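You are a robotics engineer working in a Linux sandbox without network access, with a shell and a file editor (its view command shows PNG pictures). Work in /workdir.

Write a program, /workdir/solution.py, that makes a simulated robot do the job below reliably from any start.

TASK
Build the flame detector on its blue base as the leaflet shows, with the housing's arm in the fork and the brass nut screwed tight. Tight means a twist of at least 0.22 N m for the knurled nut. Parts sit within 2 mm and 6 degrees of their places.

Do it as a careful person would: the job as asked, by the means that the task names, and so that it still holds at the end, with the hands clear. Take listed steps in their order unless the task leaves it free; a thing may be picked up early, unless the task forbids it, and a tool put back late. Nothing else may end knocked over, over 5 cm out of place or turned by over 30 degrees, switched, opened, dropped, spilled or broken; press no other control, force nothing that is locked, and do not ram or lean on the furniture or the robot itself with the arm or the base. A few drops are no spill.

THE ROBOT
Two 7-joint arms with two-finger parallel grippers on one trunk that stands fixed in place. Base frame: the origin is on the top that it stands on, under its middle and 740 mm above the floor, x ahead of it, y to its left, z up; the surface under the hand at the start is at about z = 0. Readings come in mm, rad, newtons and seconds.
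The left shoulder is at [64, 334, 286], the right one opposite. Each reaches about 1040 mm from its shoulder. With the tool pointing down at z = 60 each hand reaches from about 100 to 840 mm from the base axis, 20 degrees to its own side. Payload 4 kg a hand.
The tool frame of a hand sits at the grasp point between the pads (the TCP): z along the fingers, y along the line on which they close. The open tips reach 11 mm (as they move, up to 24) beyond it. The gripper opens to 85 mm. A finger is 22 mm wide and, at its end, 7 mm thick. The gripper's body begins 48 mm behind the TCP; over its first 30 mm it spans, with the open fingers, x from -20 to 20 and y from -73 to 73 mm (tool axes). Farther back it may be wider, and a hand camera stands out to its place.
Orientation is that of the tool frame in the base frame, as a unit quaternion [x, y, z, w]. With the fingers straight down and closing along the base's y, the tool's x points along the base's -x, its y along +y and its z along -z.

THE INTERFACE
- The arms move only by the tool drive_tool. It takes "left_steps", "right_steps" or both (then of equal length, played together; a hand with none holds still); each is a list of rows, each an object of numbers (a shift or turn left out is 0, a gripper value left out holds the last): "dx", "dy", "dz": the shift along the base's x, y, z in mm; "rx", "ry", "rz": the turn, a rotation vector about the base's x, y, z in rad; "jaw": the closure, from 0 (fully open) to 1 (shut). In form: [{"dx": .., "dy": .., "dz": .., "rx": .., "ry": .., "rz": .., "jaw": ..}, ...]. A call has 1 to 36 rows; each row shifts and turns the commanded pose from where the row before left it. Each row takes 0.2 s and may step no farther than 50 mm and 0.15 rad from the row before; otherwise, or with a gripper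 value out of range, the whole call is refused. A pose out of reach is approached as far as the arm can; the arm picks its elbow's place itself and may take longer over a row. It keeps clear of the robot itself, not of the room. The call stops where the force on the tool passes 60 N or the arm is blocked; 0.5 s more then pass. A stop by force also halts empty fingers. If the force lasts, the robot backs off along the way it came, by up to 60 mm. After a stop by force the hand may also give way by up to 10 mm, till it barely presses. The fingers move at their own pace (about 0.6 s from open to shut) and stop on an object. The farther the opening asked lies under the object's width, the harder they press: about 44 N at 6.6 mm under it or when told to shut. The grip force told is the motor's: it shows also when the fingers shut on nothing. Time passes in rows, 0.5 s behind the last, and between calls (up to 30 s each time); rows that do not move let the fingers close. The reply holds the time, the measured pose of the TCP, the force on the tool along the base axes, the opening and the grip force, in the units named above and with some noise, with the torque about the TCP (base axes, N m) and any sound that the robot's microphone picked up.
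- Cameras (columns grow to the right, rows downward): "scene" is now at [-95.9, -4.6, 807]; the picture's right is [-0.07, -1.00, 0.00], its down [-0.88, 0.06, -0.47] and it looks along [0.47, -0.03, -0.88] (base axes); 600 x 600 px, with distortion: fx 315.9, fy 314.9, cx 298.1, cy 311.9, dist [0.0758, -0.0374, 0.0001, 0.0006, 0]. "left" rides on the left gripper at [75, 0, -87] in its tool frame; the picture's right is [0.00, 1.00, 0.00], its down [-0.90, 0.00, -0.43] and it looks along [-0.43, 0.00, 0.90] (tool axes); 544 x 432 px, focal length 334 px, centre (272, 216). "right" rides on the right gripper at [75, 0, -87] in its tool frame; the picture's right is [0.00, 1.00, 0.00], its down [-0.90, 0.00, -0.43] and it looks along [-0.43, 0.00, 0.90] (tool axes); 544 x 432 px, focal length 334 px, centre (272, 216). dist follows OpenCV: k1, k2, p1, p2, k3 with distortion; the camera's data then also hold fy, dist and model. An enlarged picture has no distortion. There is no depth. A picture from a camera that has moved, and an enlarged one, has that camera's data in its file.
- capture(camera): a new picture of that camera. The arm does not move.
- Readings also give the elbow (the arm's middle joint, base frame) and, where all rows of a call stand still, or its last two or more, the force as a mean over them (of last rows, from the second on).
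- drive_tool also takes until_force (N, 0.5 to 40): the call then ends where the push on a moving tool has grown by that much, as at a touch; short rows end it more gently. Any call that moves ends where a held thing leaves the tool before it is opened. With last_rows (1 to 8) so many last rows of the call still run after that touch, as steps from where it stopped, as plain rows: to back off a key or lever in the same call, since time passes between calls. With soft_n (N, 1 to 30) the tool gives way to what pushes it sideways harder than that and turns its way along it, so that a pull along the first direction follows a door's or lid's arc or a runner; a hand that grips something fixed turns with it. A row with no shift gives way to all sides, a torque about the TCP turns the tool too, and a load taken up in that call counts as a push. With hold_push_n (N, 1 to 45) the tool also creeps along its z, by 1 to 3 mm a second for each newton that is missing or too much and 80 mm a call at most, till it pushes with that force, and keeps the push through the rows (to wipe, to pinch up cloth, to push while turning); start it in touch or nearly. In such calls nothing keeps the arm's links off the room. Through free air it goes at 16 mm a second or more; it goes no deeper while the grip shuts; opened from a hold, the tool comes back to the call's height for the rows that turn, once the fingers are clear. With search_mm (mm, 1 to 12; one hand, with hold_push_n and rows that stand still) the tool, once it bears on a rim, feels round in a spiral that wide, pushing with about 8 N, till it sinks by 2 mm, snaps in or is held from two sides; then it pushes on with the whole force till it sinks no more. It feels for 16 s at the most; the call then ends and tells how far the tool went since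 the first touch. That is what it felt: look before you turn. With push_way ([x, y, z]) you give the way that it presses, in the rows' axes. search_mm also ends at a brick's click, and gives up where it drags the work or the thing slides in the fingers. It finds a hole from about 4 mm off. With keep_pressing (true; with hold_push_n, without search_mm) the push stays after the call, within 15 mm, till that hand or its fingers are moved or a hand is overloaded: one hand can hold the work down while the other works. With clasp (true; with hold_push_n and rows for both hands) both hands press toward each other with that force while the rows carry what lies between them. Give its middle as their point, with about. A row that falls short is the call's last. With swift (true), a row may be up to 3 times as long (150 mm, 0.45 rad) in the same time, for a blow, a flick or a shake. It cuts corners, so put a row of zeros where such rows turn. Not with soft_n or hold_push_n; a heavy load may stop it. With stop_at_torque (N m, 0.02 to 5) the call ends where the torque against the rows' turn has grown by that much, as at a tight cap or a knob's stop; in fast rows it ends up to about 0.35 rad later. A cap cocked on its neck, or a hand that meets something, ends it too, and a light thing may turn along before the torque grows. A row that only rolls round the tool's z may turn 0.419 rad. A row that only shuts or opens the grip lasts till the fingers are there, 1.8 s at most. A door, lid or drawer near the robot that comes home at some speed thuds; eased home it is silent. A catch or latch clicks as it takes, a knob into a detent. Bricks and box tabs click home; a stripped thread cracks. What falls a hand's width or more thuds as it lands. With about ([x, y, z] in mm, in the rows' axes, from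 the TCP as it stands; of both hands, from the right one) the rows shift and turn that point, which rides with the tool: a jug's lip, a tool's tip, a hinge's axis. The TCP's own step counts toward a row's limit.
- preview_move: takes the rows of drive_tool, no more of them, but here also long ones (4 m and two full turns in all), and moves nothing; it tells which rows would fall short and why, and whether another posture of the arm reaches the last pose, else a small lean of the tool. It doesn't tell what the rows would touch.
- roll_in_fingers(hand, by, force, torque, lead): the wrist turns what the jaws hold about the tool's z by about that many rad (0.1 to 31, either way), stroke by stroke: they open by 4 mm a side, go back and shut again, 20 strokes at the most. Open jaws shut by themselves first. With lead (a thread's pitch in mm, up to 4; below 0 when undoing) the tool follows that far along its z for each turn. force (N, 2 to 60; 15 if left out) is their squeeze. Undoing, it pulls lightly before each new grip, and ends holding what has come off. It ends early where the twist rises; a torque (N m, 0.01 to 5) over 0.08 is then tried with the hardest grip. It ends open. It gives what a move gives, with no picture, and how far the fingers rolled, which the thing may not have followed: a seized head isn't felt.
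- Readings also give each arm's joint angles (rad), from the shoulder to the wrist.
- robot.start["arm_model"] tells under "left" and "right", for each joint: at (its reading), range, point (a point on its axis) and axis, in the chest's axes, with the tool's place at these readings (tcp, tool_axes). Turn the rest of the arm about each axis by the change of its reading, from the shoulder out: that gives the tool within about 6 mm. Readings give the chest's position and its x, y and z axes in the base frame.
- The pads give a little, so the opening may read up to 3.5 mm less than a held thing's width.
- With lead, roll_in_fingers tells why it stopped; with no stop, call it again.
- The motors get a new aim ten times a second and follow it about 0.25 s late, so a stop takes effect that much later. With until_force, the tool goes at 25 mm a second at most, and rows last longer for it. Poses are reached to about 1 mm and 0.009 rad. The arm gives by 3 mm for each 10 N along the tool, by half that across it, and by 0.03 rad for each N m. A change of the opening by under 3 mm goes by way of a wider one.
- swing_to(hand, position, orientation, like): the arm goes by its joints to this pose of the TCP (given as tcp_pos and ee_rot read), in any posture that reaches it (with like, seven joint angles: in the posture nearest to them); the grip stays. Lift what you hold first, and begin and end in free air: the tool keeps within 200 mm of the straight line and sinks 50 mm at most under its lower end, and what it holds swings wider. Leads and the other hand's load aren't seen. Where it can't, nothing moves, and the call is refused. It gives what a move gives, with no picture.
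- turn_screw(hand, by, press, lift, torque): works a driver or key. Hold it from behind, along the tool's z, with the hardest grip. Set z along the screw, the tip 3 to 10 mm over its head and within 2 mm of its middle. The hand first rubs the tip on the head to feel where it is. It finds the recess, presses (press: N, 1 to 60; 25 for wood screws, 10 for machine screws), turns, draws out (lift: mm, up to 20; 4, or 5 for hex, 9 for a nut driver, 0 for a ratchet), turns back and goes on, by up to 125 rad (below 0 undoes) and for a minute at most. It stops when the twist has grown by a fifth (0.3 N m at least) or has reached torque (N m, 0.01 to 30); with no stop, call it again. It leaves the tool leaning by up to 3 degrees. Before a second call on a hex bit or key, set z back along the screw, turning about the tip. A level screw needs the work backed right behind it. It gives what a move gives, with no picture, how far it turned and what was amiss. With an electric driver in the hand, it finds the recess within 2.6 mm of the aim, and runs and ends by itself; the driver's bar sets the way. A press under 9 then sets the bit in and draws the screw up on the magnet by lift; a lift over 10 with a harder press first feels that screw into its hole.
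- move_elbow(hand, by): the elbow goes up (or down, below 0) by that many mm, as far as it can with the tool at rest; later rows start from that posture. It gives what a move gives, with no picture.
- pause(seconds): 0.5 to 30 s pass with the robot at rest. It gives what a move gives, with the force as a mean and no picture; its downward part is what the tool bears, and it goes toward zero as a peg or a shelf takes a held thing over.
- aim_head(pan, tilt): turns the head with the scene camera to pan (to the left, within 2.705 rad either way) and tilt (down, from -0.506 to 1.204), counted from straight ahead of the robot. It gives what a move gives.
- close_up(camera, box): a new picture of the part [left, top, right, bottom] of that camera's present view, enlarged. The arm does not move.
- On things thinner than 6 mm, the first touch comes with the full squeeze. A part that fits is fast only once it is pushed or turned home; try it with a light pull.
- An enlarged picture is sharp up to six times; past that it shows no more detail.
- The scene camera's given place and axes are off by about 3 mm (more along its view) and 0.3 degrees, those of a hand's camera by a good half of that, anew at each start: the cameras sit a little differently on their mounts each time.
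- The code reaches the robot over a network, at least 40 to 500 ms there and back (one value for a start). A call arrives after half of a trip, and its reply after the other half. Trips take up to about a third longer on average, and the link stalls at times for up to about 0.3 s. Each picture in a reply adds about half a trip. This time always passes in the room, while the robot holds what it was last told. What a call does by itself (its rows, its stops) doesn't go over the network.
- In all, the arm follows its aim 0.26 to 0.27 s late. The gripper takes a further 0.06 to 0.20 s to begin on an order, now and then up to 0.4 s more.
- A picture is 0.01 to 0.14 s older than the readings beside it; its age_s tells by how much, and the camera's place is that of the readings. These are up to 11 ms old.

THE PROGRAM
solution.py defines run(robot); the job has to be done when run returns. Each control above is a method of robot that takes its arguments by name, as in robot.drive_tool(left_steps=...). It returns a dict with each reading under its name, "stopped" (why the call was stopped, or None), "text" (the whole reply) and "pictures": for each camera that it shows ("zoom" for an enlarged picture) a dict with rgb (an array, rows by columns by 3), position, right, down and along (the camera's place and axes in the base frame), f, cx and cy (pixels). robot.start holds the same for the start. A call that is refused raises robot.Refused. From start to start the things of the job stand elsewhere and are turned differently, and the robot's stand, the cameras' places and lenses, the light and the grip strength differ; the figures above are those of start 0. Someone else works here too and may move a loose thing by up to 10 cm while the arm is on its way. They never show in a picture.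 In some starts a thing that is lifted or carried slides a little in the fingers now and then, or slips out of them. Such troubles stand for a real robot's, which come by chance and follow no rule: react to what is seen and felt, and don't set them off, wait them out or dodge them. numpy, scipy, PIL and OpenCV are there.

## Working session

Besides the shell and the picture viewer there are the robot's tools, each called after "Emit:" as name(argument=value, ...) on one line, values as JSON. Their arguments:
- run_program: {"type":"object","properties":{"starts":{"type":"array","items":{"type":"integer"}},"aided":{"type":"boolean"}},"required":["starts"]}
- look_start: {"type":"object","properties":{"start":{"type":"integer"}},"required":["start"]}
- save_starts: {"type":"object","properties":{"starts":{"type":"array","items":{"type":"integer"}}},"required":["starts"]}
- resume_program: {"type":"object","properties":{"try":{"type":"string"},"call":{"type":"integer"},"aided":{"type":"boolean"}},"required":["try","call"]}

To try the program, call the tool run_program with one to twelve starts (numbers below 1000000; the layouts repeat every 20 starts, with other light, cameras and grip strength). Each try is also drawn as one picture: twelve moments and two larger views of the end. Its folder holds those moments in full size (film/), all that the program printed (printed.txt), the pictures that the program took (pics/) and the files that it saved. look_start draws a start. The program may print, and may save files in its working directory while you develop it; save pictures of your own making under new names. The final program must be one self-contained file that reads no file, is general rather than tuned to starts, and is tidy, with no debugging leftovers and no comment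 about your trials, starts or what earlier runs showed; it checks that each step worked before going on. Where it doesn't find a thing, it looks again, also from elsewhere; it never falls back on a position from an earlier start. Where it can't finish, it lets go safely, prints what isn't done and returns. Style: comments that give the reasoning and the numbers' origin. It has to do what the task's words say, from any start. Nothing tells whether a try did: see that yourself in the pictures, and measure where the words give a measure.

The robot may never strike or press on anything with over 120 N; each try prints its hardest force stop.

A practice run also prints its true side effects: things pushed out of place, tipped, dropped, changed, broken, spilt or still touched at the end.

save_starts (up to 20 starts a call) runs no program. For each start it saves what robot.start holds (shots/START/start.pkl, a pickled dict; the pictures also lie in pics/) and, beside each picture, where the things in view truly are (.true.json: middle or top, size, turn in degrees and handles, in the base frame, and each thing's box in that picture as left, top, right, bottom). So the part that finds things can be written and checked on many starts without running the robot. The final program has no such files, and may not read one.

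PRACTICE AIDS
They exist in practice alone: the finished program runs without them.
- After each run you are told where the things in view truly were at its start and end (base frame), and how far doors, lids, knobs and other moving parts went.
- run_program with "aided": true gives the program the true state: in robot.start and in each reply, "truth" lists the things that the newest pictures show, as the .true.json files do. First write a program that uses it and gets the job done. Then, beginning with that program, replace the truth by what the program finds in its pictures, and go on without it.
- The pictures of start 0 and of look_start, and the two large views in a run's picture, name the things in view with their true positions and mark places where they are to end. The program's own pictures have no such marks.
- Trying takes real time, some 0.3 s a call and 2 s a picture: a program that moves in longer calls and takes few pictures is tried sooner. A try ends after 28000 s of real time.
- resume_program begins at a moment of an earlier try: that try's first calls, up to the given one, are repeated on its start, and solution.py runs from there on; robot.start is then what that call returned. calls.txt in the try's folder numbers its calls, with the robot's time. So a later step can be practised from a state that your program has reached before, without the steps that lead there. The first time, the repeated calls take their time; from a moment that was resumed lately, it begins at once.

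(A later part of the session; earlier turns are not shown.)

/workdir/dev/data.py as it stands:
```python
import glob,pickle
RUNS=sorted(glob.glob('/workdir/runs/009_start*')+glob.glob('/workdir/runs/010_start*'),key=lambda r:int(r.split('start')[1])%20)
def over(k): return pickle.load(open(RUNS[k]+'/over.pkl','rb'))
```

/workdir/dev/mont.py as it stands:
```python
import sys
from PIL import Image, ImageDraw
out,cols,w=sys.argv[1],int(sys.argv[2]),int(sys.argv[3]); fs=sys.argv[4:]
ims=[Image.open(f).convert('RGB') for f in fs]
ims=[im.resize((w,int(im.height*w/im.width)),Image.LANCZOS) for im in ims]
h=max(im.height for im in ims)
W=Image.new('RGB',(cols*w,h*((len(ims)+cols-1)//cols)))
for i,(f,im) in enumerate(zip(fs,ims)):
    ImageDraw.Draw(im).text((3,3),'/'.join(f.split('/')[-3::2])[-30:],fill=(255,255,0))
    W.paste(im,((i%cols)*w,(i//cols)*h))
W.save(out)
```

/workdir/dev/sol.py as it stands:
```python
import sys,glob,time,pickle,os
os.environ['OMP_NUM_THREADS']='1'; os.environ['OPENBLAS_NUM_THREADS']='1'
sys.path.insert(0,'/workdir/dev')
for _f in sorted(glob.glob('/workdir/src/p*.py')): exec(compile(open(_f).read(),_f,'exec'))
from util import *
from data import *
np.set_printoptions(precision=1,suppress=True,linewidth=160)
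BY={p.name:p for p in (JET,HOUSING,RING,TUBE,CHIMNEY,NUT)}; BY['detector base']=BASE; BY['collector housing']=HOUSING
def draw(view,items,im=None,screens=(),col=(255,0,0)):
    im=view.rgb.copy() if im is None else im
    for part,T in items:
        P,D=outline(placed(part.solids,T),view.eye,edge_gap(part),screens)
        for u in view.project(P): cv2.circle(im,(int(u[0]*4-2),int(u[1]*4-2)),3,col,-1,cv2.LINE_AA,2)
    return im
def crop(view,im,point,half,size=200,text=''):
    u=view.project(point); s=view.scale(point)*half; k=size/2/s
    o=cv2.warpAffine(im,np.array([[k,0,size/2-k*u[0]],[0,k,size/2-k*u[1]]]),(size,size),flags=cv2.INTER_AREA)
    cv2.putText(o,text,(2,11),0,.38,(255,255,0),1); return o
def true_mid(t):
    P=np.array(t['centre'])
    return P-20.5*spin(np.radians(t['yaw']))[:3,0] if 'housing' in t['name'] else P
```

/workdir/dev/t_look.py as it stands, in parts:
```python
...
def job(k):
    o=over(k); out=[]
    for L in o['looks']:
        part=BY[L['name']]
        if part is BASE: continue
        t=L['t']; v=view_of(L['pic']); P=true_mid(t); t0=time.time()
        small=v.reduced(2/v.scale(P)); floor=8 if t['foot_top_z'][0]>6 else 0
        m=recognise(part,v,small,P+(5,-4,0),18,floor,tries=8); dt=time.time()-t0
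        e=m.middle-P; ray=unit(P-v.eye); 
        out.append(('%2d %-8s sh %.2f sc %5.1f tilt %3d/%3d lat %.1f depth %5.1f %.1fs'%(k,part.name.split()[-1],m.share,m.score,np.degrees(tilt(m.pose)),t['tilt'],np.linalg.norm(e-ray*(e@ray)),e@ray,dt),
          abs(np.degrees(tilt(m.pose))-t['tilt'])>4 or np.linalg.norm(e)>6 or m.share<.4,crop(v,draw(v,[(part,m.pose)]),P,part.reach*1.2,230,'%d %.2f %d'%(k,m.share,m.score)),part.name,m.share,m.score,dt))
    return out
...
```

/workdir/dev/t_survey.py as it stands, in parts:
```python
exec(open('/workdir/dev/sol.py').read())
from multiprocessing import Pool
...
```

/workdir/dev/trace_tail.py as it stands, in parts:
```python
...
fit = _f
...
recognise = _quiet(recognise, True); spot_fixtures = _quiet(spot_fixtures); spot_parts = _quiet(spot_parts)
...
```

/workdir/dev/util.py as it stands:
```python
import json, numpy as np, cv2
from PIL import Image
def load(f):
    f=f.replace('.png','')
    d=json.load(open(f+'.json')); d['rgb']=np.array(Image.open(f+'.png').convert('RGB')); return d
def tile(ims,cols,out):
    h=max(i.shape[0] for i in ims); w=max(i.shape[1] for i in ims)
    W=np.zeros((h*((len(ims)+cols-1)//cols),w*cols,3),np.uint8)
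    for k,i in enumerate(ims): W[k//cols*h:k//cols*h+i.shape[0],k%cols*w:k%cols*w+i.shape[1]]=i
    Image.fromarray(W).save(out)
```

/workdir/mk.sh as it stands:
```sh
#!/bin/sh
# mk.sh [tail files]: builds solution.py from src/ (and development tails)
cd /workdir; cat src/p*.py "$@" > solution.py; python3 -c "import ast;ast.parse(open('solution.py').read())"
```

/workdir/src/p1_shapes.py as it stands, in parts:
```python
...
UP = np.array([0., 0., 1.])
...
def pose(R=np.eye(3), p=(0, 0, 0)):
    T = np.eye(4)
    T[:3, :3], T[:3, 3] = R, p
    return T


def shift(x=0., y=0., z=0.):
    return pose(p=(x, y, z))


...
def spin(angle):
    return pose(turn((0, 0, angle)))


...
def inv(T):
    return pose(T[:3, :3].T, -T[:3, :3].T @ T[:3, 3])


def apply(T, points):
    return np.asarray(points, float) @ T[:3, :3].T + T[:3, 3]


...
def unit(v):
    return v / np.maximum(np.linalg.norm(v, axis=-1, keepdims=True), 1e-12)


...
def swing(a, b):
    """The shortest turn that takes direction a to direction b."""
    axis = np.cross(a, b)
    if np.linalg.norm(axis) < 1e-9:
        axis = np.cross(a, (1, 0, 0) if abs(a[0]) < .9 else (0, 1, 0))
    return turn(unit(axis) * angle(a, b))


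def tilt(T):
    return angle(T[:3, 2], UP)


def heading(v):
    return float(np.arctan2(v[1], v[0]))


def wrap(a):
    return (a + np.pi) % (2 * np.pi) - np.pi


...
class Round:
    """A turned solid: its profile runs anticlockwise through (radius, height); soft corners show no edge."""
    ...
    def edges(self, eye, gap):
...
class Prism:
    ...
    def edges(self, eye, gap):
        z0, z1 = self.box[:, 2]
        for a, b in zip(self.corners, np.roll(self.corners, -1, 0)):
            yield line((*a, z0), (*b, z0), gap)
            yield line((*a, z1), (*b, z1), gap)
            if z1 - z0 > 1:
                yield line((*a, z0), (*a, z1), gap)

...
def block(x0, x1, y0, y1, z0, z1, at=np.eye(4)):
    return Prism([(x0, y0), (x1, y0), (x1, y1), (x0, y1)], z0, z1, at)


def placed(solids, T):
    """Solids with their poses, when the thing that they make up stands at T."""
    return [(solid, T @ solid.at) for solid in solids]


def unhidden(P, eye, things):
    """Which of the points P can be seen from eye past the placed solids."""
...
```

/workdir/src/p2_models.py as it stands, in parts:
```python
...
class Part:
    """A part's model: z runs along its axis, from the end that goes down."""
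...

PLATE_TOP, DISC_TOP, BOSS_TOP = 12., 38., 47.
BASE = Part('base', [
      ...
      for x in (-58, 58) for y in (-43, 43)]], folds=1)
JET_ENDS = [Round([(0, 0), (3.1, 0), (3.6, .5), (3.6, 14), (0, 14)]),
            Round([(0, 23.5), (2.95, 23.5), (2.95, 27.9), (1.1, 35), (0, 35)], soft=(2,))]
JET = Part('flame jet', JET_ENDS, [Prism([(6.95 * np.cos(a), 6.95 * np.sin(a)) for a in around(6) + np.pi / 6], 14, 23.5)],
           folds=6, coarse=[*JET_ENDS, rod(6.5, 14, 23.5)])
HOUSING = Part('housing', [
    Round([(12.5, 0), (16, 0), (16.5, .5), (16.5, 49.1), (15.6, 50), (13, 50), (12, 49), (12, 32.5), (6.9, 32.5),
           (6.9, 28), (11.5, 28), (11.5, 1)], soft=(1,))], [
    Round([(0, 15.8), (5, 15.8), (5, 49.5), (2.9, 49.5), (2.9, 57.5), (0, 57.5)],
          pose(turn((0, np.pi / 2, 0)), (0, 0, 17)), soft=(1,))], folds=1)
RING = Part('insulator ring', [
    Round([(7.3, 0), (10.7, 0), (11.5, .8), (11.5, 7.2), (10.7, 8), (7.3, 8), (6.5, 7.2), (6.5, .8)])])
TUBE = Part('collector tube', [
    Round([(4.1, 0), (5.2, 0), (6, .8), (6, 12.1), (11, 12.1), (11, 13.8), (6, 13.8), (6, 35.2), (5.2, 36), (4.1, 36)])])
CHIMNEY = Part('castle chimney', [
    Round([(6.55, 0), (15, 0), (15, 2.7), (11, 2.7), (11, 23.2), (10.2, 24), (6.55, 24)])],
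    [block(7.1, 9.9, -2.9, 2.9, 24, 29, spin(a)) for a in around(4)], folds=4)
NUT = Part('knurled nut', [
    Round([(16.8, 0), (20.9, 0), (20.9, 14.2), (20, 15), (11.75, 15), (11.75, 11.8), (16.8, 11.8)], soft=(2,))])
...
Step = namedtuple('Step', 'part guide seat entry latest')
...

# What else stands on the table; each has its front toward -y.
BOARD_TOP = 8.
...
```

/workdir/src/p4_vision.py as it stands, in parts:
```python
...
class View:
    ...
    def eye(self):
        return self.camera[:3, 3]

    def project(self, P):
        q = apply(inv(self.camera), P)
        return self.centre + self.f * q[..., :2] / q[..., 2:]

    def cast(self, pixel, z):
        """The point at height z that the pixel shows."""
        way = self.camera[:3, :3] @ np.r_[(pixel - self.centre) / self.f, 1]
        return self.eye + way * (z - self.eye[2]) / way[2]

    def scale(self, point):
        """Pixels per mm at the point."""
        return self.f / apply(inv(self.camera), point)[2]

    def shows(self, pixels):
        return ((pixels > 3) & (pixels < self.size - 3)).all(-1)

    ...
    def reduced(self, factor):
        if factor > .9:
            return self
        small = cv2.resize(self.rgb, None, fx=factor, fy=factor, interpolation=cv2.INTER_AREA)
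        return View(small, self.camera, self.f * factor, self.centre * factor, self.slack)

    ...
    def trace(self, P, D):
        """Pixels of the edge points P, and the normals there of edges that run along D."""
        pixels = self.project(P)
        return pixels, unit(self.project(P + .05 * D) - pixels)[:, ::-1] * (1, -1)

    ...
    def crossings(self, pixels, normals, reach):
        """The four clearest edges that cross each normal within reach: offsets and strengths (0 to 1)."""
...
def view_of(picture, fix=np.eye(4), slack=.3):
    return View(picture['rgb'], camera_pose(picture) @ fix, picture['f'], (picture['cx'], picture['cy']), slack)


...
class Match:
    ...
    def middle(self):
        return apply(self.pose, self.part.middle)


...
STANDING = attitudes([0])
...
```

```bash
cd /workdir; cat runs/011_start12/log.txt | cut -c1-200 | head -130 | grep -v "^> \(check\|sight\)"; python3 dev/mont.py m.png 5 380 runs/011_start12/v*.jpg
```

```text
> survey
  #1 t1 l drive n3  -> [485.4 385.2 383.4] t0.1 h180 err [1.6 0.5 3.4] rot 0.1 F [ 0.8 -0.3 -0.6] op 85.3 gf 0 q3 1.06 q7 -2.69 
  #2 t11 l swing n0  -> [299.7 479.9 360. ] t0.2 h-0 err [-184.1   95.2  -20. ] rot 179.9 F [-0.1 -1.1 -0.6] op 85.3 gf 0 q3 0.10 q7 0.55 
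  #3 t13 r drive n3  -> [413.1 -81.8 380.6] t0.2 h180 err [ 0.5 -0.3  0.6] rot 0.1 F [0.4 0.5 0.4] op 85.2 gf 0 q3 -0.42 q7 2.42 
  #4 t19 r swing n0  -> [ 300.  -479.8  359.9] t0.3 h-0 err [-112.6 -398.3  -20.1] rot 180.0 F [-0.1 -0.3  0. ] op 85.2 gf 0 q3 0.01 q7 0.56 
    base 0.73 827 [363.1  48.8   0. ] t0.0 h2
    housing 0.62 153 [272.2 225.9  11.7] t0.9 h-90
    castle chimney 0.67 133 [383.8 179.8   3.8] t0.4 h-151
    knurled nut 0.67 128 [400.1 350.2   0.2] t0.1 h-146
    insulator ring 0.56 69 [ 302.3 -109.6    0.6] t0.5 h165
    insulator ring 0.57 65 [ 266.3 -275.4    5.6] t33.6 h119
    flame jet 0.64 45 [ 321.9 -277.2   -0.5] t2.7 h-173
    collector tube 0.53 39 [ 242.2 -199.7    9.2] t0.6 h150
   (survey cpu 20)
> build flame jet
> find flame jet
> calibrate right
  #20 t46 r drive n19  -> [362.7  50.3 162.4] t0.2 h0 err [-0.4  1.5 -2.6] rot 0.2 F [-0.6 -0.1  0.3] op 85.2 gf 0 q3 -0.54 q7 -1.20 
  #21 t46 r drive n1  -> [362.6  49.8 162.8] t0.3 h-0 err [-0.5  1.  -2.2] rot 0.3 F [ 0.6 -0.3  0.2] op 85.2 gf 0 q3 -0.54 q7 -1.20 
  #22 t47 r drive n1  -> [362.7  48.2 165.3] t0.3 h-0 err [-0.4 -0.6  0.3] rot 0.3 F [0.4 0.3 0.4] op 85.2 gf 0 q3 -0.54 q7 -1.20 
   fit v1 see_base base sh 0.70 sc 560 [364.1  45.3  -1. ] t0.1 h2 moved [-0.1  0.5 -1.1]
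  #25 t52 r drive n17  -> [363.5  48.  166.4] t0.4 h135 err [ 0.4 -0.8  1.4] rot 0.4 F [-0.8  0.1  0.6] op 85.2 gf 0 q3 -1.14 q7 0.80 
  #26 t52 r drive n1  -> [363.3  48.1 166.6] t0.4 h135 err [ 0.2 -0.7  1.6] rot 0.4 F [ 0.6 -0.4  0.3] op 85.2 gf 0 q3 -1.14 q7 0.80 
   fit v2 see_base base sh 0.60 sc 416 [367.2  45.9  -1.1] t0.1 h2 moved [ 0.2 -0.6 -1.1]
  #29 t55 r drive n9  -> [363.8  48.3 165.2] t0.4 h68 err [ 0.7 -0.5  0.2] rot 0.4 F [0.  0.5 0. ] op 85.2 gf 0 q3 -0.84 q7 -0.19 
  #30 t56 r drive n1  -> [363.7  48.2 165.3] t0.4 h68 err [ 0.6 -0.6  0.3] rot 0.5 F [ 0.3  0.1 -0.1] op 85.2 gf 0 q3 -0.85 q7 -0.18 
   fit v3 see_base base sh 0.68 sc 557 [365.7  44.2  -1.5] t0.1 h2 moved [-0.1 -0.1 -1.5]
   fit v4 calibrate base sh 0.74 sc 679 [365.8  46.   -0. ] t0.1 h2 moved [ 0.1  0.8 -0. ]
    fix [-0.9 -1.5 -3.1] [-1.7  0.5  0.4] [365.8  46.   -0. ] t0.1 h2
  #33 t59 r drive n12  -> [ 322.8 -279.8  100.4] t0.2 h67 err [-1.4 -0.5 -1.6] rot 0.2 F [ 0.1  0.4 -0.6] op 60.0 gf 0 q3 -0.94 q7 0.26 
  #34 t60 r drive n1  -> [ 323.2 -279.8  100.6] t0.2 h67 err [-1.  -0.5 -1.4] rot 0.2 F [ 0.  -0.1 -0.3] op 60.0 gf 0 q3 -0.93 q7 0.26 
   recognise v5 flame jet sh 0.70 sc 40 [ 324.4 -279.9   -3. ] t0.2 h66 tilt 0
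   fit v6 rest_level flame jet sh 0.64 sc 31 [ 324.9 -278.9   -0.1] t0.0 h66 moved [-0.  -0.1 -0.1]
   grip ('right', '[-0.  -3.5 39.4] t10.0 h-90', 'world', '[ 328.1 -280.3   39.3] t10.0 h-24') cpu 0.2
> pick right flame jet 
  #37 t64 r drive n12  -> [ 339.8 -284.1  102.7] t9.8 h-24 err [ 1.4  0.7 -0.6] rot 0.6 F [-1.1 -0.1  1.1] op 27.3 gf 0 q3 -0.53 q7 -0.76 
  #38 t64 r drive n1  -> [ 340.  -283.8  102.8] t9.8 h-24 err [ 1.6  1.  -0.5] rot 0.5 F [-0.7  0.4  0.1] op 27.3 gf 0 q3 -0.53 q7 -0.76 
   fit v7 check flame jet sh 0.80 sc 53 [ 324.5 -279.3   -1.5] t0.3 h67 moved [-0.3 -0.4 -1.4]
   fit v8 rest_level flame jet sh 0.79 sc 52 [ 325.  -279.2   -0.4] t0.0 h67 moved [-0.6  0.5 -0.4]
  #40 t66 r drive n1  -> [ 331.  -280.8   62.8] t9.8 h-23 err [-1.2  1.5 -1.1] rot 0.3 F [0.2 0.6 0.3] op 21.4 gf 0 q3 -0.47 q7 -0.81 
  #41 t67 r drive n1  -> [ 331.  -280.8   62.8] t9.8 h-23 err [-1.2  1.5 -1.1] rot 0.3 F [-0.7  0.3  1.8] op 21.4 gf 0 q3 -0.47 q7 -0.81 
  #42 t68 r drive n1  -> [ 333.  -283.    63.7] t9.9 h-23 err [ 0.8 -0.7 -0.2] rot 0.2 F [ 0.  -0.5  0.7] op 21.4 gf 0 q3 -0.47 q7 -0.79 
  #43 t68 r drive n1  -> [ 333.1 -281.8   64.7] t9.9 h-23 err [0.9 0.5 0.8] rot 0.2 F [-0.1  0.3 -0.4] op 21.4 gf 0 q3 -0.47 q7 -0.79 
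  #44 t69 r drive n1  -> [ 332.4 -283.    64.6] t10.2 h-23 err [ 0.2 -0.7  0.7] rot 0.5 F [-0.1 -0.8 -0.5] op 21.4 gf 0 q3 -0.47 q7 -0.80 
  #45 t70 r drive n1  -> [ 332.4 -281.7   64.6] t9.9 h-23 err [0.2 0.6 0.7] rot 0.5 F [ 0.4  1.8 -0.7] op 21.4 gf 0 q3 -0.48 q7 -0.79 
  #46 t72 r drive n7 {'until_force': 5} -> [ 328.2 -280.4   37.5] t10.0 h-23 err [-0.   0.2 -1.5] rot 0.4 F [ 0.7 -0.3 -0.4] op 21.4 gf 0 q3 -0.41 q7 -0.83 
  #47 t73 r drive n1  -> [ 328.4 -280.4   37.7] t9.9 h-23 err [ 0.2  0.2 -1.3] rot 0.5 F [-0.1 -0.3 -0.1] op 21.4 gf 0 q3 -0.41 q7 -0.83 
  #48 t74 r drive n1  -> [ 327.5 -280.7   38.6] t9.9 h-23 err [-0.7 -0.1 -0.4] rot 0.3 F [0.4 0.3 0. ] op 21.4 gf 0 q3 -0.41 q7 -0.83 
  #49 t74 r drive n1  -> [ 328.8 -280.6   39.9] t10.4 h-23 err [ 0.6 -0.   0.9] rot 0.4 F [-0.2 -0.1  0. ] op 21.4 gf 0 q3 -0.42 q7 -0.82 
  #50 t75 r drive n1  -> [ 327.3 -281.4   39.6] t9.9 h-23 err [-0.9 -0.8  0.6] rot 0.1 F [ 0.4 -0.2 -0.1] op 21.4 gf 0 q3 -0.41 q7 -0.83 
  #51 t76 r drive n1  -> [ 328.6 -280.4   38.5] t9.9 h-23 err [ 0.4  0.2 -0.5] rot 0.1 F [ 0.1 -0.4 -0.5] op 21.4 gf 0 q3 -0.41 q7 -0.83 
   fit v9 check flame jet sh 0.81 sc 67 [ 324.3 -279.3   -1.4] t0.6 h67 moved [-0.7 -0.  -1. ]
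   fit v10 rest_level flame jet sh 0.72 sc 58 [ 325.2 -279.6   -0.4] t0.0 h66 moved [-0.5  0.3 -0.4]
  #53 t77 r drive n1  -> [ 328.6 -280.4   38.4] t9.9 h-23 err [ 0.4  0.2 -0.6] rot 0.1 F [-0.1  0.1  0.2] op 12.0 gf 23 q3 -0.41 q7 -0.83 
  #54 t79 r drive n3  -> [ 333.3 -283.5   69.4] t9.9 h-23 err [ 0.3 -0.9  0.9] rot 0.1 F [ 0.5 -0.1 -0.1] op 12.0 gf 24 q3 -0.49 q7 -0.80 
   fit v11 check_load flame jet sh 0.73 sc 46 [ 329.1 -282.2   29.3] t1.0 h67 moved [-0.1 -0.4 -0.2]
    load [ 2.6  0.4 40.2] t9.0 h-90
> insert right flame jet
  #57 t82 r drive n12  -> [368.9  43.4 115.7] t9.1 h-28 err [-0.1 -1.  -2.4] rot 0.7 F [-0.5 -0.3 -1.5] op 12.0 gf 24 q3 -0.46 q7 -1.45 
  #58 t83 r drive n1  -> [368.9  43.4 115.8] t9.1 h-28 err [-0.1 -1.  -2.3] rot 0.3 F [ 0.2  0.2 -0.3] op 12.0 gf 24 q3 -0.45 q7 -1.46 
  #59 t84 r drive n1  -> [369.1  45.2 119.1] t8.6 h-28 err [0.1 0.8 1. ] rot 0.4 F [-0.6  0.   0.2] op 12.0 gf 24 q3 -0.45 q7 -1.46 
   fit v12 check_load flame jet sh 0.67 sc 45 [365.2  46.8  78.8] t1.2 h63 moved [-0.8  0.1 -0.2]
    load [ 1.9  0.6 40.5] t9.8 h-91
> find_axis right flame jet 
   fit v13 find_axis base sh 0.72 sc 480 [365.2  46.   -0.2] t0.0 h2 moved [-0.5  0.  -0.2]
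  #61 t84 r drive n1  -> [369.3  45.8 109.2] t9.8 h-29 err [-0.6  1.7  1.2] rot 0.4 F [-0.6 -0.2 -0.2] op 12.0 gf 24 q3 -0.45 q7 -1.46 
  #62 t85 r drive n1  -> [370.6  43.7 108.1] t9.4 h-29 err [ 0.7 -0.4  0.1] rot 0.4 F [-1.5  0.3 -0.2] op 12.0 gf 24 q3 -0.45 q7 -1.46 
  #63 t86 r drive n1  -> [370.8  44.1 108. ] t9.7 h-30 err [ 0.9 -0.   0. ] rot 0.5 F [-0.2 -0.6  0.8] op 12.0 gf 24 q3 -0.45 q7 -1.46 
  #64 t87 r drive n1  -> [369.5  44.2 107.7] t9.9 h-29 err [-0.4  0.1 -0.3] rot 0.5 F [-0.3  0.3 -0.8] op 12.0 gf 24 q3 -0.45 q7 -1.46 
  #65 t88 r drive n5 {'until_force': 6} -> [369.1  43.9  90.2] t10.0 h-29 err [-0.8 -0.2  0.2] rot 0.4 F [-0.3 -0.3  0.9] op 12.0 gf 24 q3 -0.44 q7 -1.46 
  #66 t89 r drive n1  -> [369.1  44.   90.7] t9.9 h-29 err [-0.8 -0.1  0.7] rot 0.5 F [-0.6 -0.7 -1.2] op 12.0 gf 24 q3 -0.44 q7 -1.46 
  #67 t90 r drive n1  -> [370.5  45.   89.1] t10.2 h-29 err [ 0.6  0.9 -0.9] rot 0.5 F [ 0.9  0.2 -0.9] op 12.0 gf 23 q3 -0.44 q7 -1.45 
  #68 t91 r drive n1  -> [369.   44.2  90.1] t9.7 h-30 err [-0.9  0.1  0.1] rot 0.5 F [-0.2  0.  -0.6] op 12.0 gf 24 q3 -0.43 q7 -1.46 
  #69 t92 r drive n1  -> [370.8  44.2  90.2] t9.5 h-29 err [0.9 0.1 0.2] rot 0.4 F [ 0.1 -0.4  0.1] op 12.0 gf 24 q3 -0.43 q7 -1.46 
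  #70 t92 r drive n1  -> [369.7  44.   90.1] t9.9 h-30 err [-0.2 -0.1  0.1] rot 0.5 F [0.7 0.1 0.2] op 12.0 gf 24 q3 -0.43 q7 -1.46 
  #71 t96 r drive n13 {'until_force': 8} -> [369.8  44.1  73.7] t10.0 h-30 err [-0.1 -0.   2.2] rot 0.4 F [-0.6  0.4  3.9] op 12.0 gf 24 q3 -0.42 q7 -1.46 
  #72 t97 r drive n1  -> [369.8  44.1  73.7] t10.0 h-30 err [-0.1 -0.   2.2] rot 0.5 F [ 0.6 -0.2  0.4] op 21.1 gf 0 q3 -0.42 q7 -1.46 
> inspect right flame jet
  #73 t98 r drive n4  -> [369.4  43.   96. ] t10.0 h-30 err [-0.5 -1.1 -0.5] rot 0.4 F [-0.2  0.3  0.4] op 21.1 gf 0 q3 -0.43 q7 -1.45 
  #74 t100 r drive n1  -> [370.2  43.4 116. ] t9.6 h-30 err [ 0.3 -0.7 -0.5] rot 0.3 F [ 0.  -0.7  0.6] op 70.6 gf 0 q3 -0.43 q7 -1.45 
   fit v14 inspect flame jet sh 0.77 sc 41 [365.4  45.8  32.8] t0.7 h61 moved [ 0.1 -0.2  0.1]
> build housing
> find housing
  #77 t102 r drive n7  -> [276.7 223.4 122.2] t0.3 h-22 err [1.5 0.4 0.5] rot 0.3 F [ 0.4 -0.7  0.3] op 60.9 gf 0 q3 -0.35 q7 -1.77 
  #78 t103 r drive n1  -> [276.6 223.5 122.4] t0.2 h-22 err [1.4 0.5 0.7] rot 0.2 F [-0.1 -0.1 -0.1] op 60.9 gf 0 q3 -0.35 q7 -1.77 
   recognise v15 housing sh 0.64 sc 151 [278.2 224.6   6.1] t0.5 h-91 tilt 0
   fit v16 rest_level housing sh 0.56 sc 108 [278.6 224.2   7.7] t0.0 h-91 moved [-0.2 -0.  -0.3]
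   (sight cpu 3)
   (find cpu 3)
   grip ('right', '[ 0.   0.  47.3] t0.0 h41', 'world', '[277.8 224.5  53.3] t0.5 h-49') cpu 0.1
> pick right housing 
  #81 t108 r drive n4  -> [276.  224.9 118.3] t0.2 h-49 err [-1.4  0.7 -0. ] rot 0.3 F [ 0.9 -0.2  0.7] op 48.8 gf 0 q3 -0.22 q7 -2.18 
  #82 t109 r drive n1  -> [276.3 224.9 118.3] t0.2 h-49 err [-1.1  0.7 -0. ] rot 0.5 F [-0.4  0.9  0.1] op 48.8 gf 0 q3 -0.22 q7 -2.18 
   fit v17 check housing sh 0.68 sc 172 [278.1 224.3   5.9] t0.5 h-91 moved [-0.1 -0.3 -0.1]
   fit v18 rest_level housing sh 0.60 sc 132 [278.1 224.2   7.5] t0.0 h-90 moved [-0.3  0.5 -0.5]
  #84 t110 r drive n1  -> [275.7 224.9  85.3] t0.5 h-49 err [-1.7  0.4  0.1] rot 0.1 F [ 0.7 -0.5  0.8] op 41.4 gf 0 q3 -0.21 q7 -2.19 
  #85 t111 r drive n1  -> [275.7 224.9  85.3] t0.5 h-49 err [-1.7  0.4  0.1] rot 0.1 F [-0.8  0.4 -0.4] op 41.4 gf 0 q3 -0.21 q7 -2.19 
  #86 t112 r drive n1  -> [277.9 223.9  85.3] t0.4 h-49 err [ 0.5 -0.6  0.1] rot 0.2 F [ 0.2  1.2 -1.1] op 41.4 gf 0 q3 -0.21 q7 -2.19 
  #87 t113 r drive n1  -> [277.7 224.   85.2] t0.5 h-49 err [ 0.3 -0.5 -0. ] rot 0.1 F [-0.2 -0.9  0.7] op 41.4 gf 0 q3 -0.21 q7 -2.19 
  #88 t115 r drive n9 {'until_force': 5} -> [276.6 224.2  52.1] t0.5 h-49 err [-1.1 -0.2 -1.1] rot 0.1 F [-0.2  0.3 -0.2] op 41.4 gf 0 q3 -0.19 q7 -2.19 
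  #89 t116 r drive n1  -> [276.6 224.3  52.3] t0.5 h-49 err [-1.1 -0.1 -0.9] rot 0.1 F [0.4 0.1 0.2] op 41.4 gf 0 q3 -0.19 q7 -2.19 
  #90 t117 r drive n1  -> [277.8 224.2  53.3] t0.5 h-49 err [ 0.1 -0.2  0.1] rot 0.1 F [-0.3 -0.5  0.2] op 41.4 gf 0 q3 -0.19 q7 -2.19 
   fit v19 check housing sh 0.71 sc 220 [278.  224.1   5.8] t0.7 h-90 moved [-0.1 -0.2 -0.1]
   fit v20 rest_level housing sh 0.59 sc 148 [277.8 224.2   6.9] t0.0 h-90 moved [-0.9  1.1 -1.1]
  #92 t119 r drive n1  -> [277.8 224.8  53.7] t0.7 h-49 err [0.1 0.4 0.5] rot 0.4 F [ 0.  -0.9  3.4] op 33.3 gf 35 q3 -0.19 q7 -2.19 
  #93 t120 r drive n3  -> [277.8 225.   84. ] t0.7 h-49 err [0.3 0.5 0.8] rot 0.4 F [-0.1 -0.5 -2.9] op 32.6 gf 33 q3 -0.19 q7 -2.18 
   fit v21 check_load housing sh 0.49 sc 77 [277.  224.2  36.3] t2.3 h-94 moved [-1.  -0.4 -0.2]
!! TROUBLE in check_load the housing sits in the fingers otherwise than it was taken
Traceback (most recent call last):
  File "solution.py", line 1397, in run
    try: (_run or (lambda r: Job(r).run()))(spy)
         ~~~~~~~~~~~~~~~~~~~~~~~~~~~~~~~~~~^^^^^
  File "solution.py", line 1397, in <lambda>
    try: (_run or (lambda r: Job(r).run()))(spy)
                             ~~~~~~~~~~^^
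  File "solution.py", line 1313, in run
    self.build(step)
    ~~~~~~~~~~^^^^^^
  File "solution.py", line 1377, in g
    try: r = f(self, *a, **k)
             ~^^^^^^^^^^^^^^^
```

View /workdir/m.png

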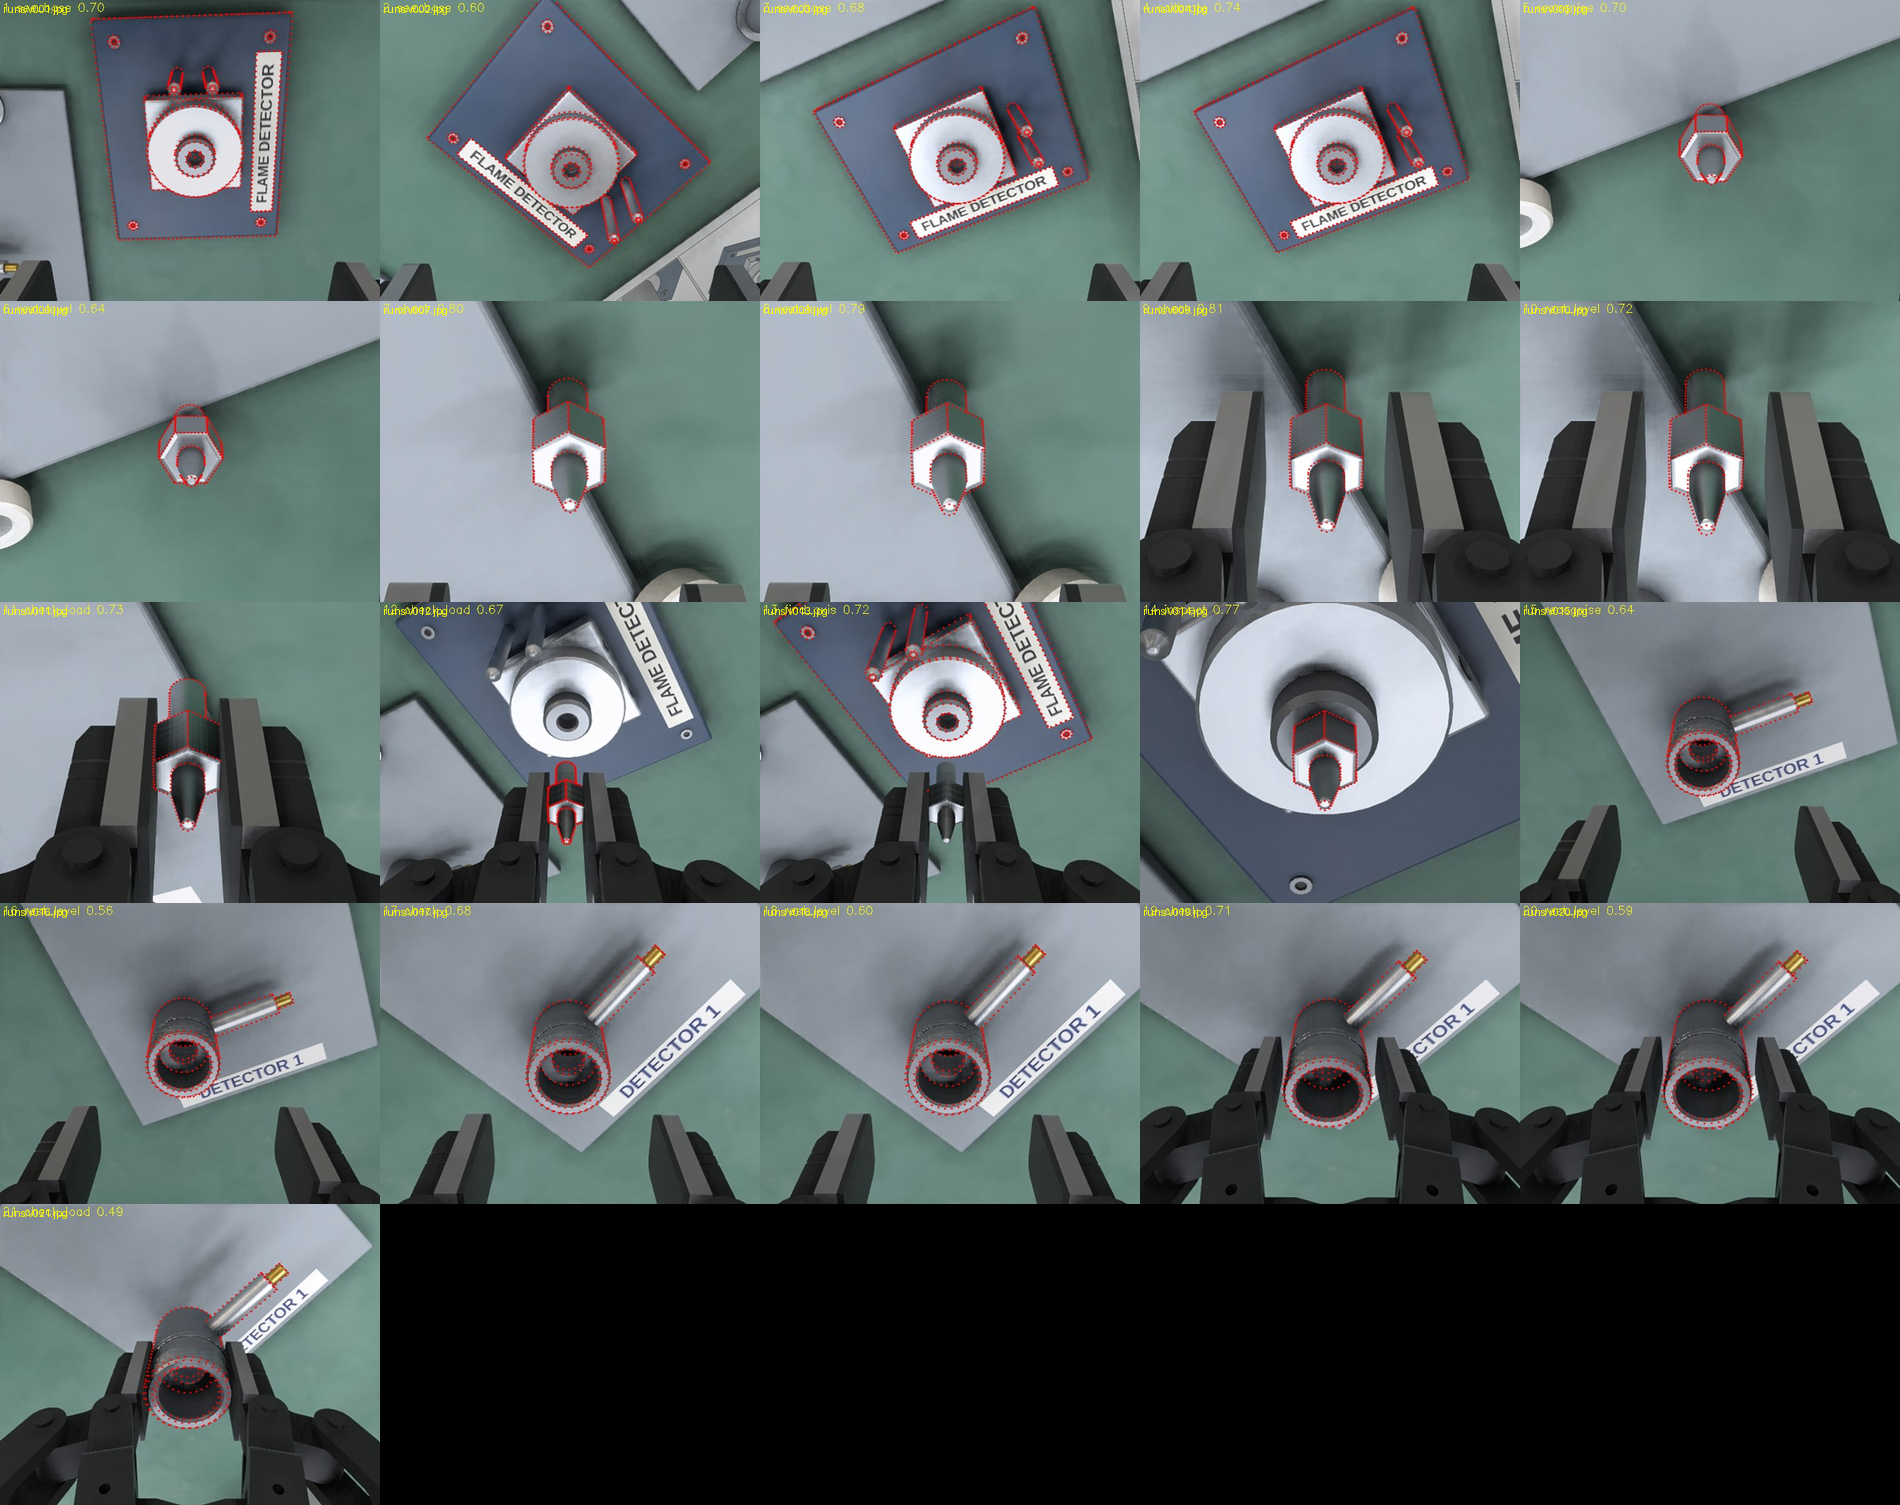

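```bash
cd /workdir
python3 - <<'E'
s=open('src/p2_models.py').read()
a=s.index("PLATE_TOP, DISC_TOP"); b=s.index("JET_ENDS =")
s=s[:a]+'''PLATE_TOP = 14.
BASE = Part('base', [
    Round([(0, 25.6), (26.9, 25.6), (26.9, 39.4), (26.3, 40), (11, 40), (11, 47.5), (9.5, 49), (5, 49), (4, 48), (4, 35),
           (0, 35)])], [
    block(-69.5, 69.5, -54.5, 54.5, 2, PLATE_TOP), block(-27.7, 27.7, -27.7, 27.7, PLATE_TOP, 25.6),
    block(-50.2, 50.2, -50.2, -36, PLATE_TOP, 14.15),  # the label
    *[Round([(0, PLATE_TOP), (3, PLATE_TOP), (3, 64), (1.2, 66), (0, 66)], shift(40, y)) for y in (-8.8, 8.8)],  # the fork
    *[Round([(1.5, PLATE_TOP), (3.2, PLATE_TOP), (3.2, 15.3), (1.5, 15.3)], shift(x, y), soft=(0, 1))
      for x in (-58, 58) for y in (-43, 43)]], folds=1)
'''+s[b:]
a=s.index("STEPS = "); b=s.index("# What else stands")
s=s[:a]+'''STEPS = [Step(JET, BASE, 35, 49, 43), Step(HOUSING, BASE, 40, 54, 44), Step(RING, HOUSING, 72.4, 90, 88.8),
         Step(TUBE, HOUSING, 68.3, 81, 76.5), Step(RING, TUBE, 82.1, 104.3, 92), Step(CHIMNEY, TUBE, 90.1, 104.3, 98),
         Step(NUT, CHIMNEY, 89, 107.5, 94)]

'''+s[b:]
open('src/p2_models.py','w').write(s)
E
cat > dev/t_model.py <<'E'
# calibrates each hand from its two base views, fits upright parts, then solves for per-corner profile corrections
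exec(open('/workdir/dev/sol.py').read())
from multiprocessing import Pool
cv2.setNumThreads(1)
np.set_printoptions(precision=2,suppress=True,linewidth=200)
def corners(part,T,v):
    out={}
    things=placed(part.solids,T); sc=v.scale(apply(T,part.middle))
    for k,(solid,S) in enumerate(things):
        for j,(p,d) in enumerate(solid.edges(apply(inv(S),v.eye),.7)):
            P=apply(S,p); m=unhidden(P,v.eye,things); px,n=v.trace(P,d@S[:3,:3].T); m&=v.shows(px)
            if m.sum()<4: continue
            if isinstance(solid,Round):
                r=np.hypot(p[:,0],p[:,1]); key=(k,'ring',round(r[0],2),round(p[0,2],2)) if np.ptp(p[:,2])<1e-6 else (k,'wall',round(r.mean(),1),round(p[:,2].mean()))
                rad=unit(p*(1,1,0))
            else:
                c=solid.corners.mean(0); flat=np.ptp(p[:,2])<1e-6
                if not flat: continue
                rad=np.tile((d[0,1],-d[0,0],0),(len(p),1)); key=(k,'side',round(float(rad[0]@p[0]),1),round(p[0,2],2))
            J=np.c_[((v.project(P+.01*rad@S[:3,:3].T)-px)*n).sum(1),((v.project(P+.01*S[:3,2])-px)*n).sum(1)]/.01/sc
            off,s=v.crossings(px[m],n[m],1.2*sc)
            out.setdefault(key,[]).append((J[m],off/sc,s))
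    return out
def job(k):
    o=over(k); res=[]; st={}
    for h in ('left','right'):
        Ls=[L for L in o['looks'] if L['hand']==h]; B=[L for L in Ls if L['name']=='detector base']
        if len(B)<2: continue
        t=B[0]['t']; T=shift(*t['centre'][:2])@spin(np.radians(t['yaw'])); views=[view_of(L['pic']) for L in B]; g=views[0].camera
        m=fit(BASE,T,views,(.5,.5,.1,1e-3,1e-3,.02),start=3,mount=(2,2,2.5,.004,.004,.004)); fix=inv(g)@views[0].camera
        res.append(('fix',fix[2,3],m.share))
        for v in views:
            for key,val in corners(BASE,fit(BASE,m.pose,[v],(1,1,.1,1e-3,1e-3,.02),start=.4).pose,v).items(): st.setdefault(('base',)+key,[]).extend(val)
        for L in Ls:
            part=BY[L['name']]; t=L['t']
            if part is BASE or t['tilt']>0: continue
            v=view_of(L['pic'],fix); P=true_mid(t); z=t['foot_top_z'][0]
            m=recognise(part,v,v.reduced(2/v.scale(P)),P,8,z,STANDING)
            if m.share<.55: continue
            f=fit(part,m.pose,[v],(9,9,9,.15,.15,.15),start=.3)
            res.append((part.name,f.pose[2,3]-z,f.share,np.degrees(wrap((heading(f.pose[:3,0])-np.radians(t['yaw']))*max(part.folds,1))/max(part.folds,1)),np.degrees(tilt(f.pose))))
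            mid=v.cast(v.project(f.middle),z+part.middle[2]); U=pose(swing(f.pose[:3,2],UP)@f.pose[:3,:3],mid-part.middle)
            U=fit(part,U,[v],(3,3,.05,1e-4,1e-4,.1),start=.3).pose
            for key,val in corners(part,U,v).items(): st.setdefault((part.name,)+key,[]).extend(val)
    return res,st
R=Pool(2).map(job,range(20),1); res=sum((r for r,_ in R),[]); st={}
for _,s in R:
    for k,v in s.items(): st.setdefault(k,[]).extend(v)
for n in sorted({r[0] for r in res}):
    a=np.array([r[1:] for r in res if r[0]==n]); print(n,len(a),'median',np.median(a,0),'sd',a.std(0))
if len(sys.argv)>1:
  for key in sorted(st):
    J,off,s=(np.vstack(a) for a in zip(*st[key])); x=np.zeros(2)
    if len(J)<150: continue
    for sig in (.3,.2,.15,.12):
        for _ in range(10):
            w=s*np.exp(-.5*((off-(J@x)[:,None])/sig)**2); w/=w.sum(1,keepdims=True)+.15
            x=np.linalg.solve(J.T@(J*w.sum(1,keepdims=True))+np.eye(2)*len(J)*.002,J.T@(w*off).sum(1))
    print(key[0].split()[-1],key[1],key[2],float(key[3]),float(key[4]),'d',x,'%.2f'%(s*np.exp(-.5*((off-(J@x)[:,None])/.15)**2)).max(1).mean())
E
time python3 dev/t_model.py 1
```

```text
castle chimney 15 median [-0.43  0.8   0.13  0.17] sd [0.33 0.03 0.33 0.14]
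collector tube 16 median [ -1.47   0.8  -14.83   0.21] sd [  0.69   0.02 100.02   0.15]
fix 40 median [-0.51  0.74] sd [1.86 0.04]
flame jet 19 median [-1.55  0.75  0.45  0.26] sd [1.89 0.05 1.39 0.17]
housing 18 median [-0.16  0.69 -0.23  0.85] sd [ 0.49  0.05 27.9   0.15]
insulator ring 35 median [  0.05   0.82 -12.42   0.24] sd [  0.41   0.05 100.65   0.16]
knurled nut 15 median [ 0.28  0.84 78.42  0.34] sd [  0.28   0.04 103.5    0.18]
base 0 ring 4.0 35.0 d [-0.37 -0.11] 0.08
base 0 ring 4.0 48.0 d [ 0.25 -0.72] 0.59
base 0 ring 5.0 49.0 d [-0.16  0.17] 0.62
base 0 ring 9.5 49.0 d [-0.07 -0.26] 0.84
base 0 ring 11.0 40.0 d [-0.01  0.54] 0.80
base 0 ring 11.0 47.5 d [0.01 0.08] 0.78
base 0 ring 26.3 40.0 d [-0.18  0.37] 0.48
base 0 ring 26.9 25.6 d [0.01 0.63] 0.62
base 0 ring 26.9 39.4 d [-0.01 -0.66] 0.44
base 0 wall 11.0 44.0 d [-0.02 -0.  ] 0.78
base 0 wall 26.9 32.0 d [ 0.17 -0.  ] 0.34
base 1 side 54.5 2.0 d [0.37 0.11] 0.59
base 1 side 54.5 14.0 d [-0.11  0.28] 0.53
base 1 side 69.5 2.0 d [0.31 0.  ] 0.43
base 1 side 69.5 14.0 d [ 0.34 -0.66] 0.55
base 2 side 27.7 14.0 d [-0.04  0.19] 0.38
base 2 side 27.7 25.6 d [ 0.03 -0.37] 0.56
base 3 side -36.0 14.0 d [0.09 0.28] 0.86
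base 3 side -36.0 14.15 d [0.09 0.14] 0.85
base 3 side 50.2 14.0 d [-0.02  0.34] 0.90
base 3 side 50.2 14.15 d [-0.02  0.2 ] 0.90
base 4 ring 1.2 66.0 d [-0.06 -0.43] 0.44
base 4 ring 3.0 14.0 d [-0.11  0.51] 0.61
base 4 ring 3.0 64.0 d [-0.11  0.26] 0.55
base 4 wall 3.0 39.0 d [-0.03  0.  ] 0.55
base 5 ring 1.2 66.0 d [-0.07 -0.45] 0.44
base 5 ring 3.0 14.0 d [-0.14  0.45] 0.62
base 5 ring 3.0 64.0 d [-0.11  0.28] 0.57
base 5 wall 3.0 39.0 d [-0.04  0.  ] 0.53
base 6 ring 1.5 15.3 d [-0.05  0.04] 0.77
base 6 ring 3.2 15.3 d [-0.    0.05] 0.81
base 7 ring 1.5 15.3 d [-0.05  0.09] 0.72
base 7 ring 3.2 15.3 d [-0.02  0.11] 0.78
base 8 ring 1.5 15.3 d [-0.05  0.01] 0.74
base 8 ring 3.2 15.3 d [-0.02  0.04] 0.79
base 9 ring 1.5 15.3 d [-0.05  0.  ] 0.73
base 9 ring 3.2 15.3 d [-0.    0.06] 0.77
chimney 0 ring 6.55 24.0 d [ 0.08 -0.12] 0.79
chimney 0 ring 10.2 24.0 d [0.03 0.11] 0.80
chimney 0 ring 11.0 2.7 d [-0.05  0.33] 0.73
chimney 0 ring 11.0 23.2 d [-0.08 -0.3 ] 0.71
chimney 0 ring 15.0 0.0 d [-0.12 -0.33] 0.69
chimney 0 ring 15.0 2.7 d [-0.06 -0.12] 0.88
chimney 0 wall 11.0 13.0 d [-0.04 -0.  ] 0.89
tube 0 ring 4.1 36.0 d [-0.07 -0.18] 0.91
tube 0 ring 5.2 36.0 d [ 0.03 -0.  ] 0.88
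tube 0 ring 6.0 13.8 d [-0.05 -0.01] 0.80
tube 0 ring 6.0 35.2 d [-0.11 -0.41] 0.69
tube 0 ring 11.0 12.1 d [-0.19  1.07] 0.82
tube 0 ring 11.0 13.8 d [-0.07 -0.14] 0.84
tube 0 wall 6.0 24.0 d [-0.06 -0.  ] 0.87
jet 0 ring 3.6 0.5 d [0.04 0.2 ] 0.76
jet 1 ring 1.1 35.0 d [-0.04 -0.82] 0.68
jet 1 ring 2.95 23.5 d [-0.04  0.18] 0.80
jet 1 wall 2.0 31.0 d [-0.03 -0.01] 0.70
jet 1 wall 2.9 26.0 d [-0.01 -0.  ] 0.91
jet 2 side 6.0 14.0 d [-0.05 -0.29] 0.65
jet 2 side 6.0 23.5 d [-0.04 -0.02] 0.68
housing 0 ring 6.9 28.0 d [0.39 0.93] 0.43
housing 0 ring 6.9 32.5 d [ 0.16 -0.07] 0.55
housing 0 ring 11.5 1.0 d [0.11 0.23] 0.63
housing 0 ring 12.0 32.5 d [-0.03  0.17] 0.55
housing 0 ring 12.0 49.0 d [-0.1  -0.03] 0.74
housing 0 ring 13.0 50.0 d [-0.11  0.14] 0.73
housing 0 ring 15.6 50.0 d [-0.07 -0.08] 0.75
housing 0 ring 16.5 0.5 d [0.48 0.36] 0.68
housing 0 ring 16.5 49.1 d [-0.4  -0.38] 0.50
housing 0 wall 16.5 25.0 d [0.33 0.  ] 0.41
housing 1 ring 2.9 57.5 d [-0.37  0.12] 0.43
housing 1 ring 5.0 49.5 d [-0.3   0.14] 0.33
housing 1 wall 2.9 54.0 d [-0.08 -0.  ] 0.64
housing 1 wall 5.0 33.0 d [-0.05 -0.  ] 0.51
ring 0 ring 6.5 0.8 d [-0.01 -0.06] 0.95
ring 0 ring 6.5 7.2 d [-0.08  0.02] 0.95
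ring 0 ring 7.3 8.0 d [-0.28  0.65] 0.61
ring 0 ring 10.7 8.0 d [0.15 0.51] 0.66
ring 0 ring 11.5 0.8 d [-0.05 -0.15] 0.90
ring 0 ring 11.5 7.2 d [ 0.04 -0.03] 0.95
ring 0 wall 11.5 4.0 d [-0.01 -0.  ] 0.91
nut 0 ring 11.75 11.8 d [-0.01 -0.07] 0.83
nut 0 ring 11.75 15.0 d [-0.03 -0.11] 0.88
nut 0 ring 16.8 0.0 d [0.68 0.37] 0.42
nut 0 ring 20.0 15.0 d [0.01 0.15] 0.90
nut 0 ring 20.9 0.0 d [0.26 0.8 ] 0.82
nut 0 wall 20.9 7.0 d [ 0.43 -0.  ] 0.55
real	0m19.979s
user	0m36.281s
sys	0m0.866s
```

```bash
cd /workdir; cat > /tmp/a.py <<'E'
exec(open('/workdir/dev/sol.py').read())
log=pickle.load(open('/workdir/runs/004_start0/log.pkl','rb'))
print(type(log),len(log),[k for k in (log[0] if isinstance(log[0],dict) else range(len(log[0])))])
ims=[]
for i in range(27,45):
    e=log[i]; p=[x for x in (e.values() if isinstance(e,dict) else e) if isinstance(x,dict) and 'rgb' in x][0]
    im=cv2.resize(p['rgb'],(312,248),interpolation=cv2.INTER_AREA); cv2.putText(im,str(i),(3,15),0,.5,(255,255,0)); ims.append(im)
tile(ims,6,'m.png')
E
python3 /tmp/a.py
```

```text
<class 'list'> 45 ['tag', 'h', 'pic', 'last']
```

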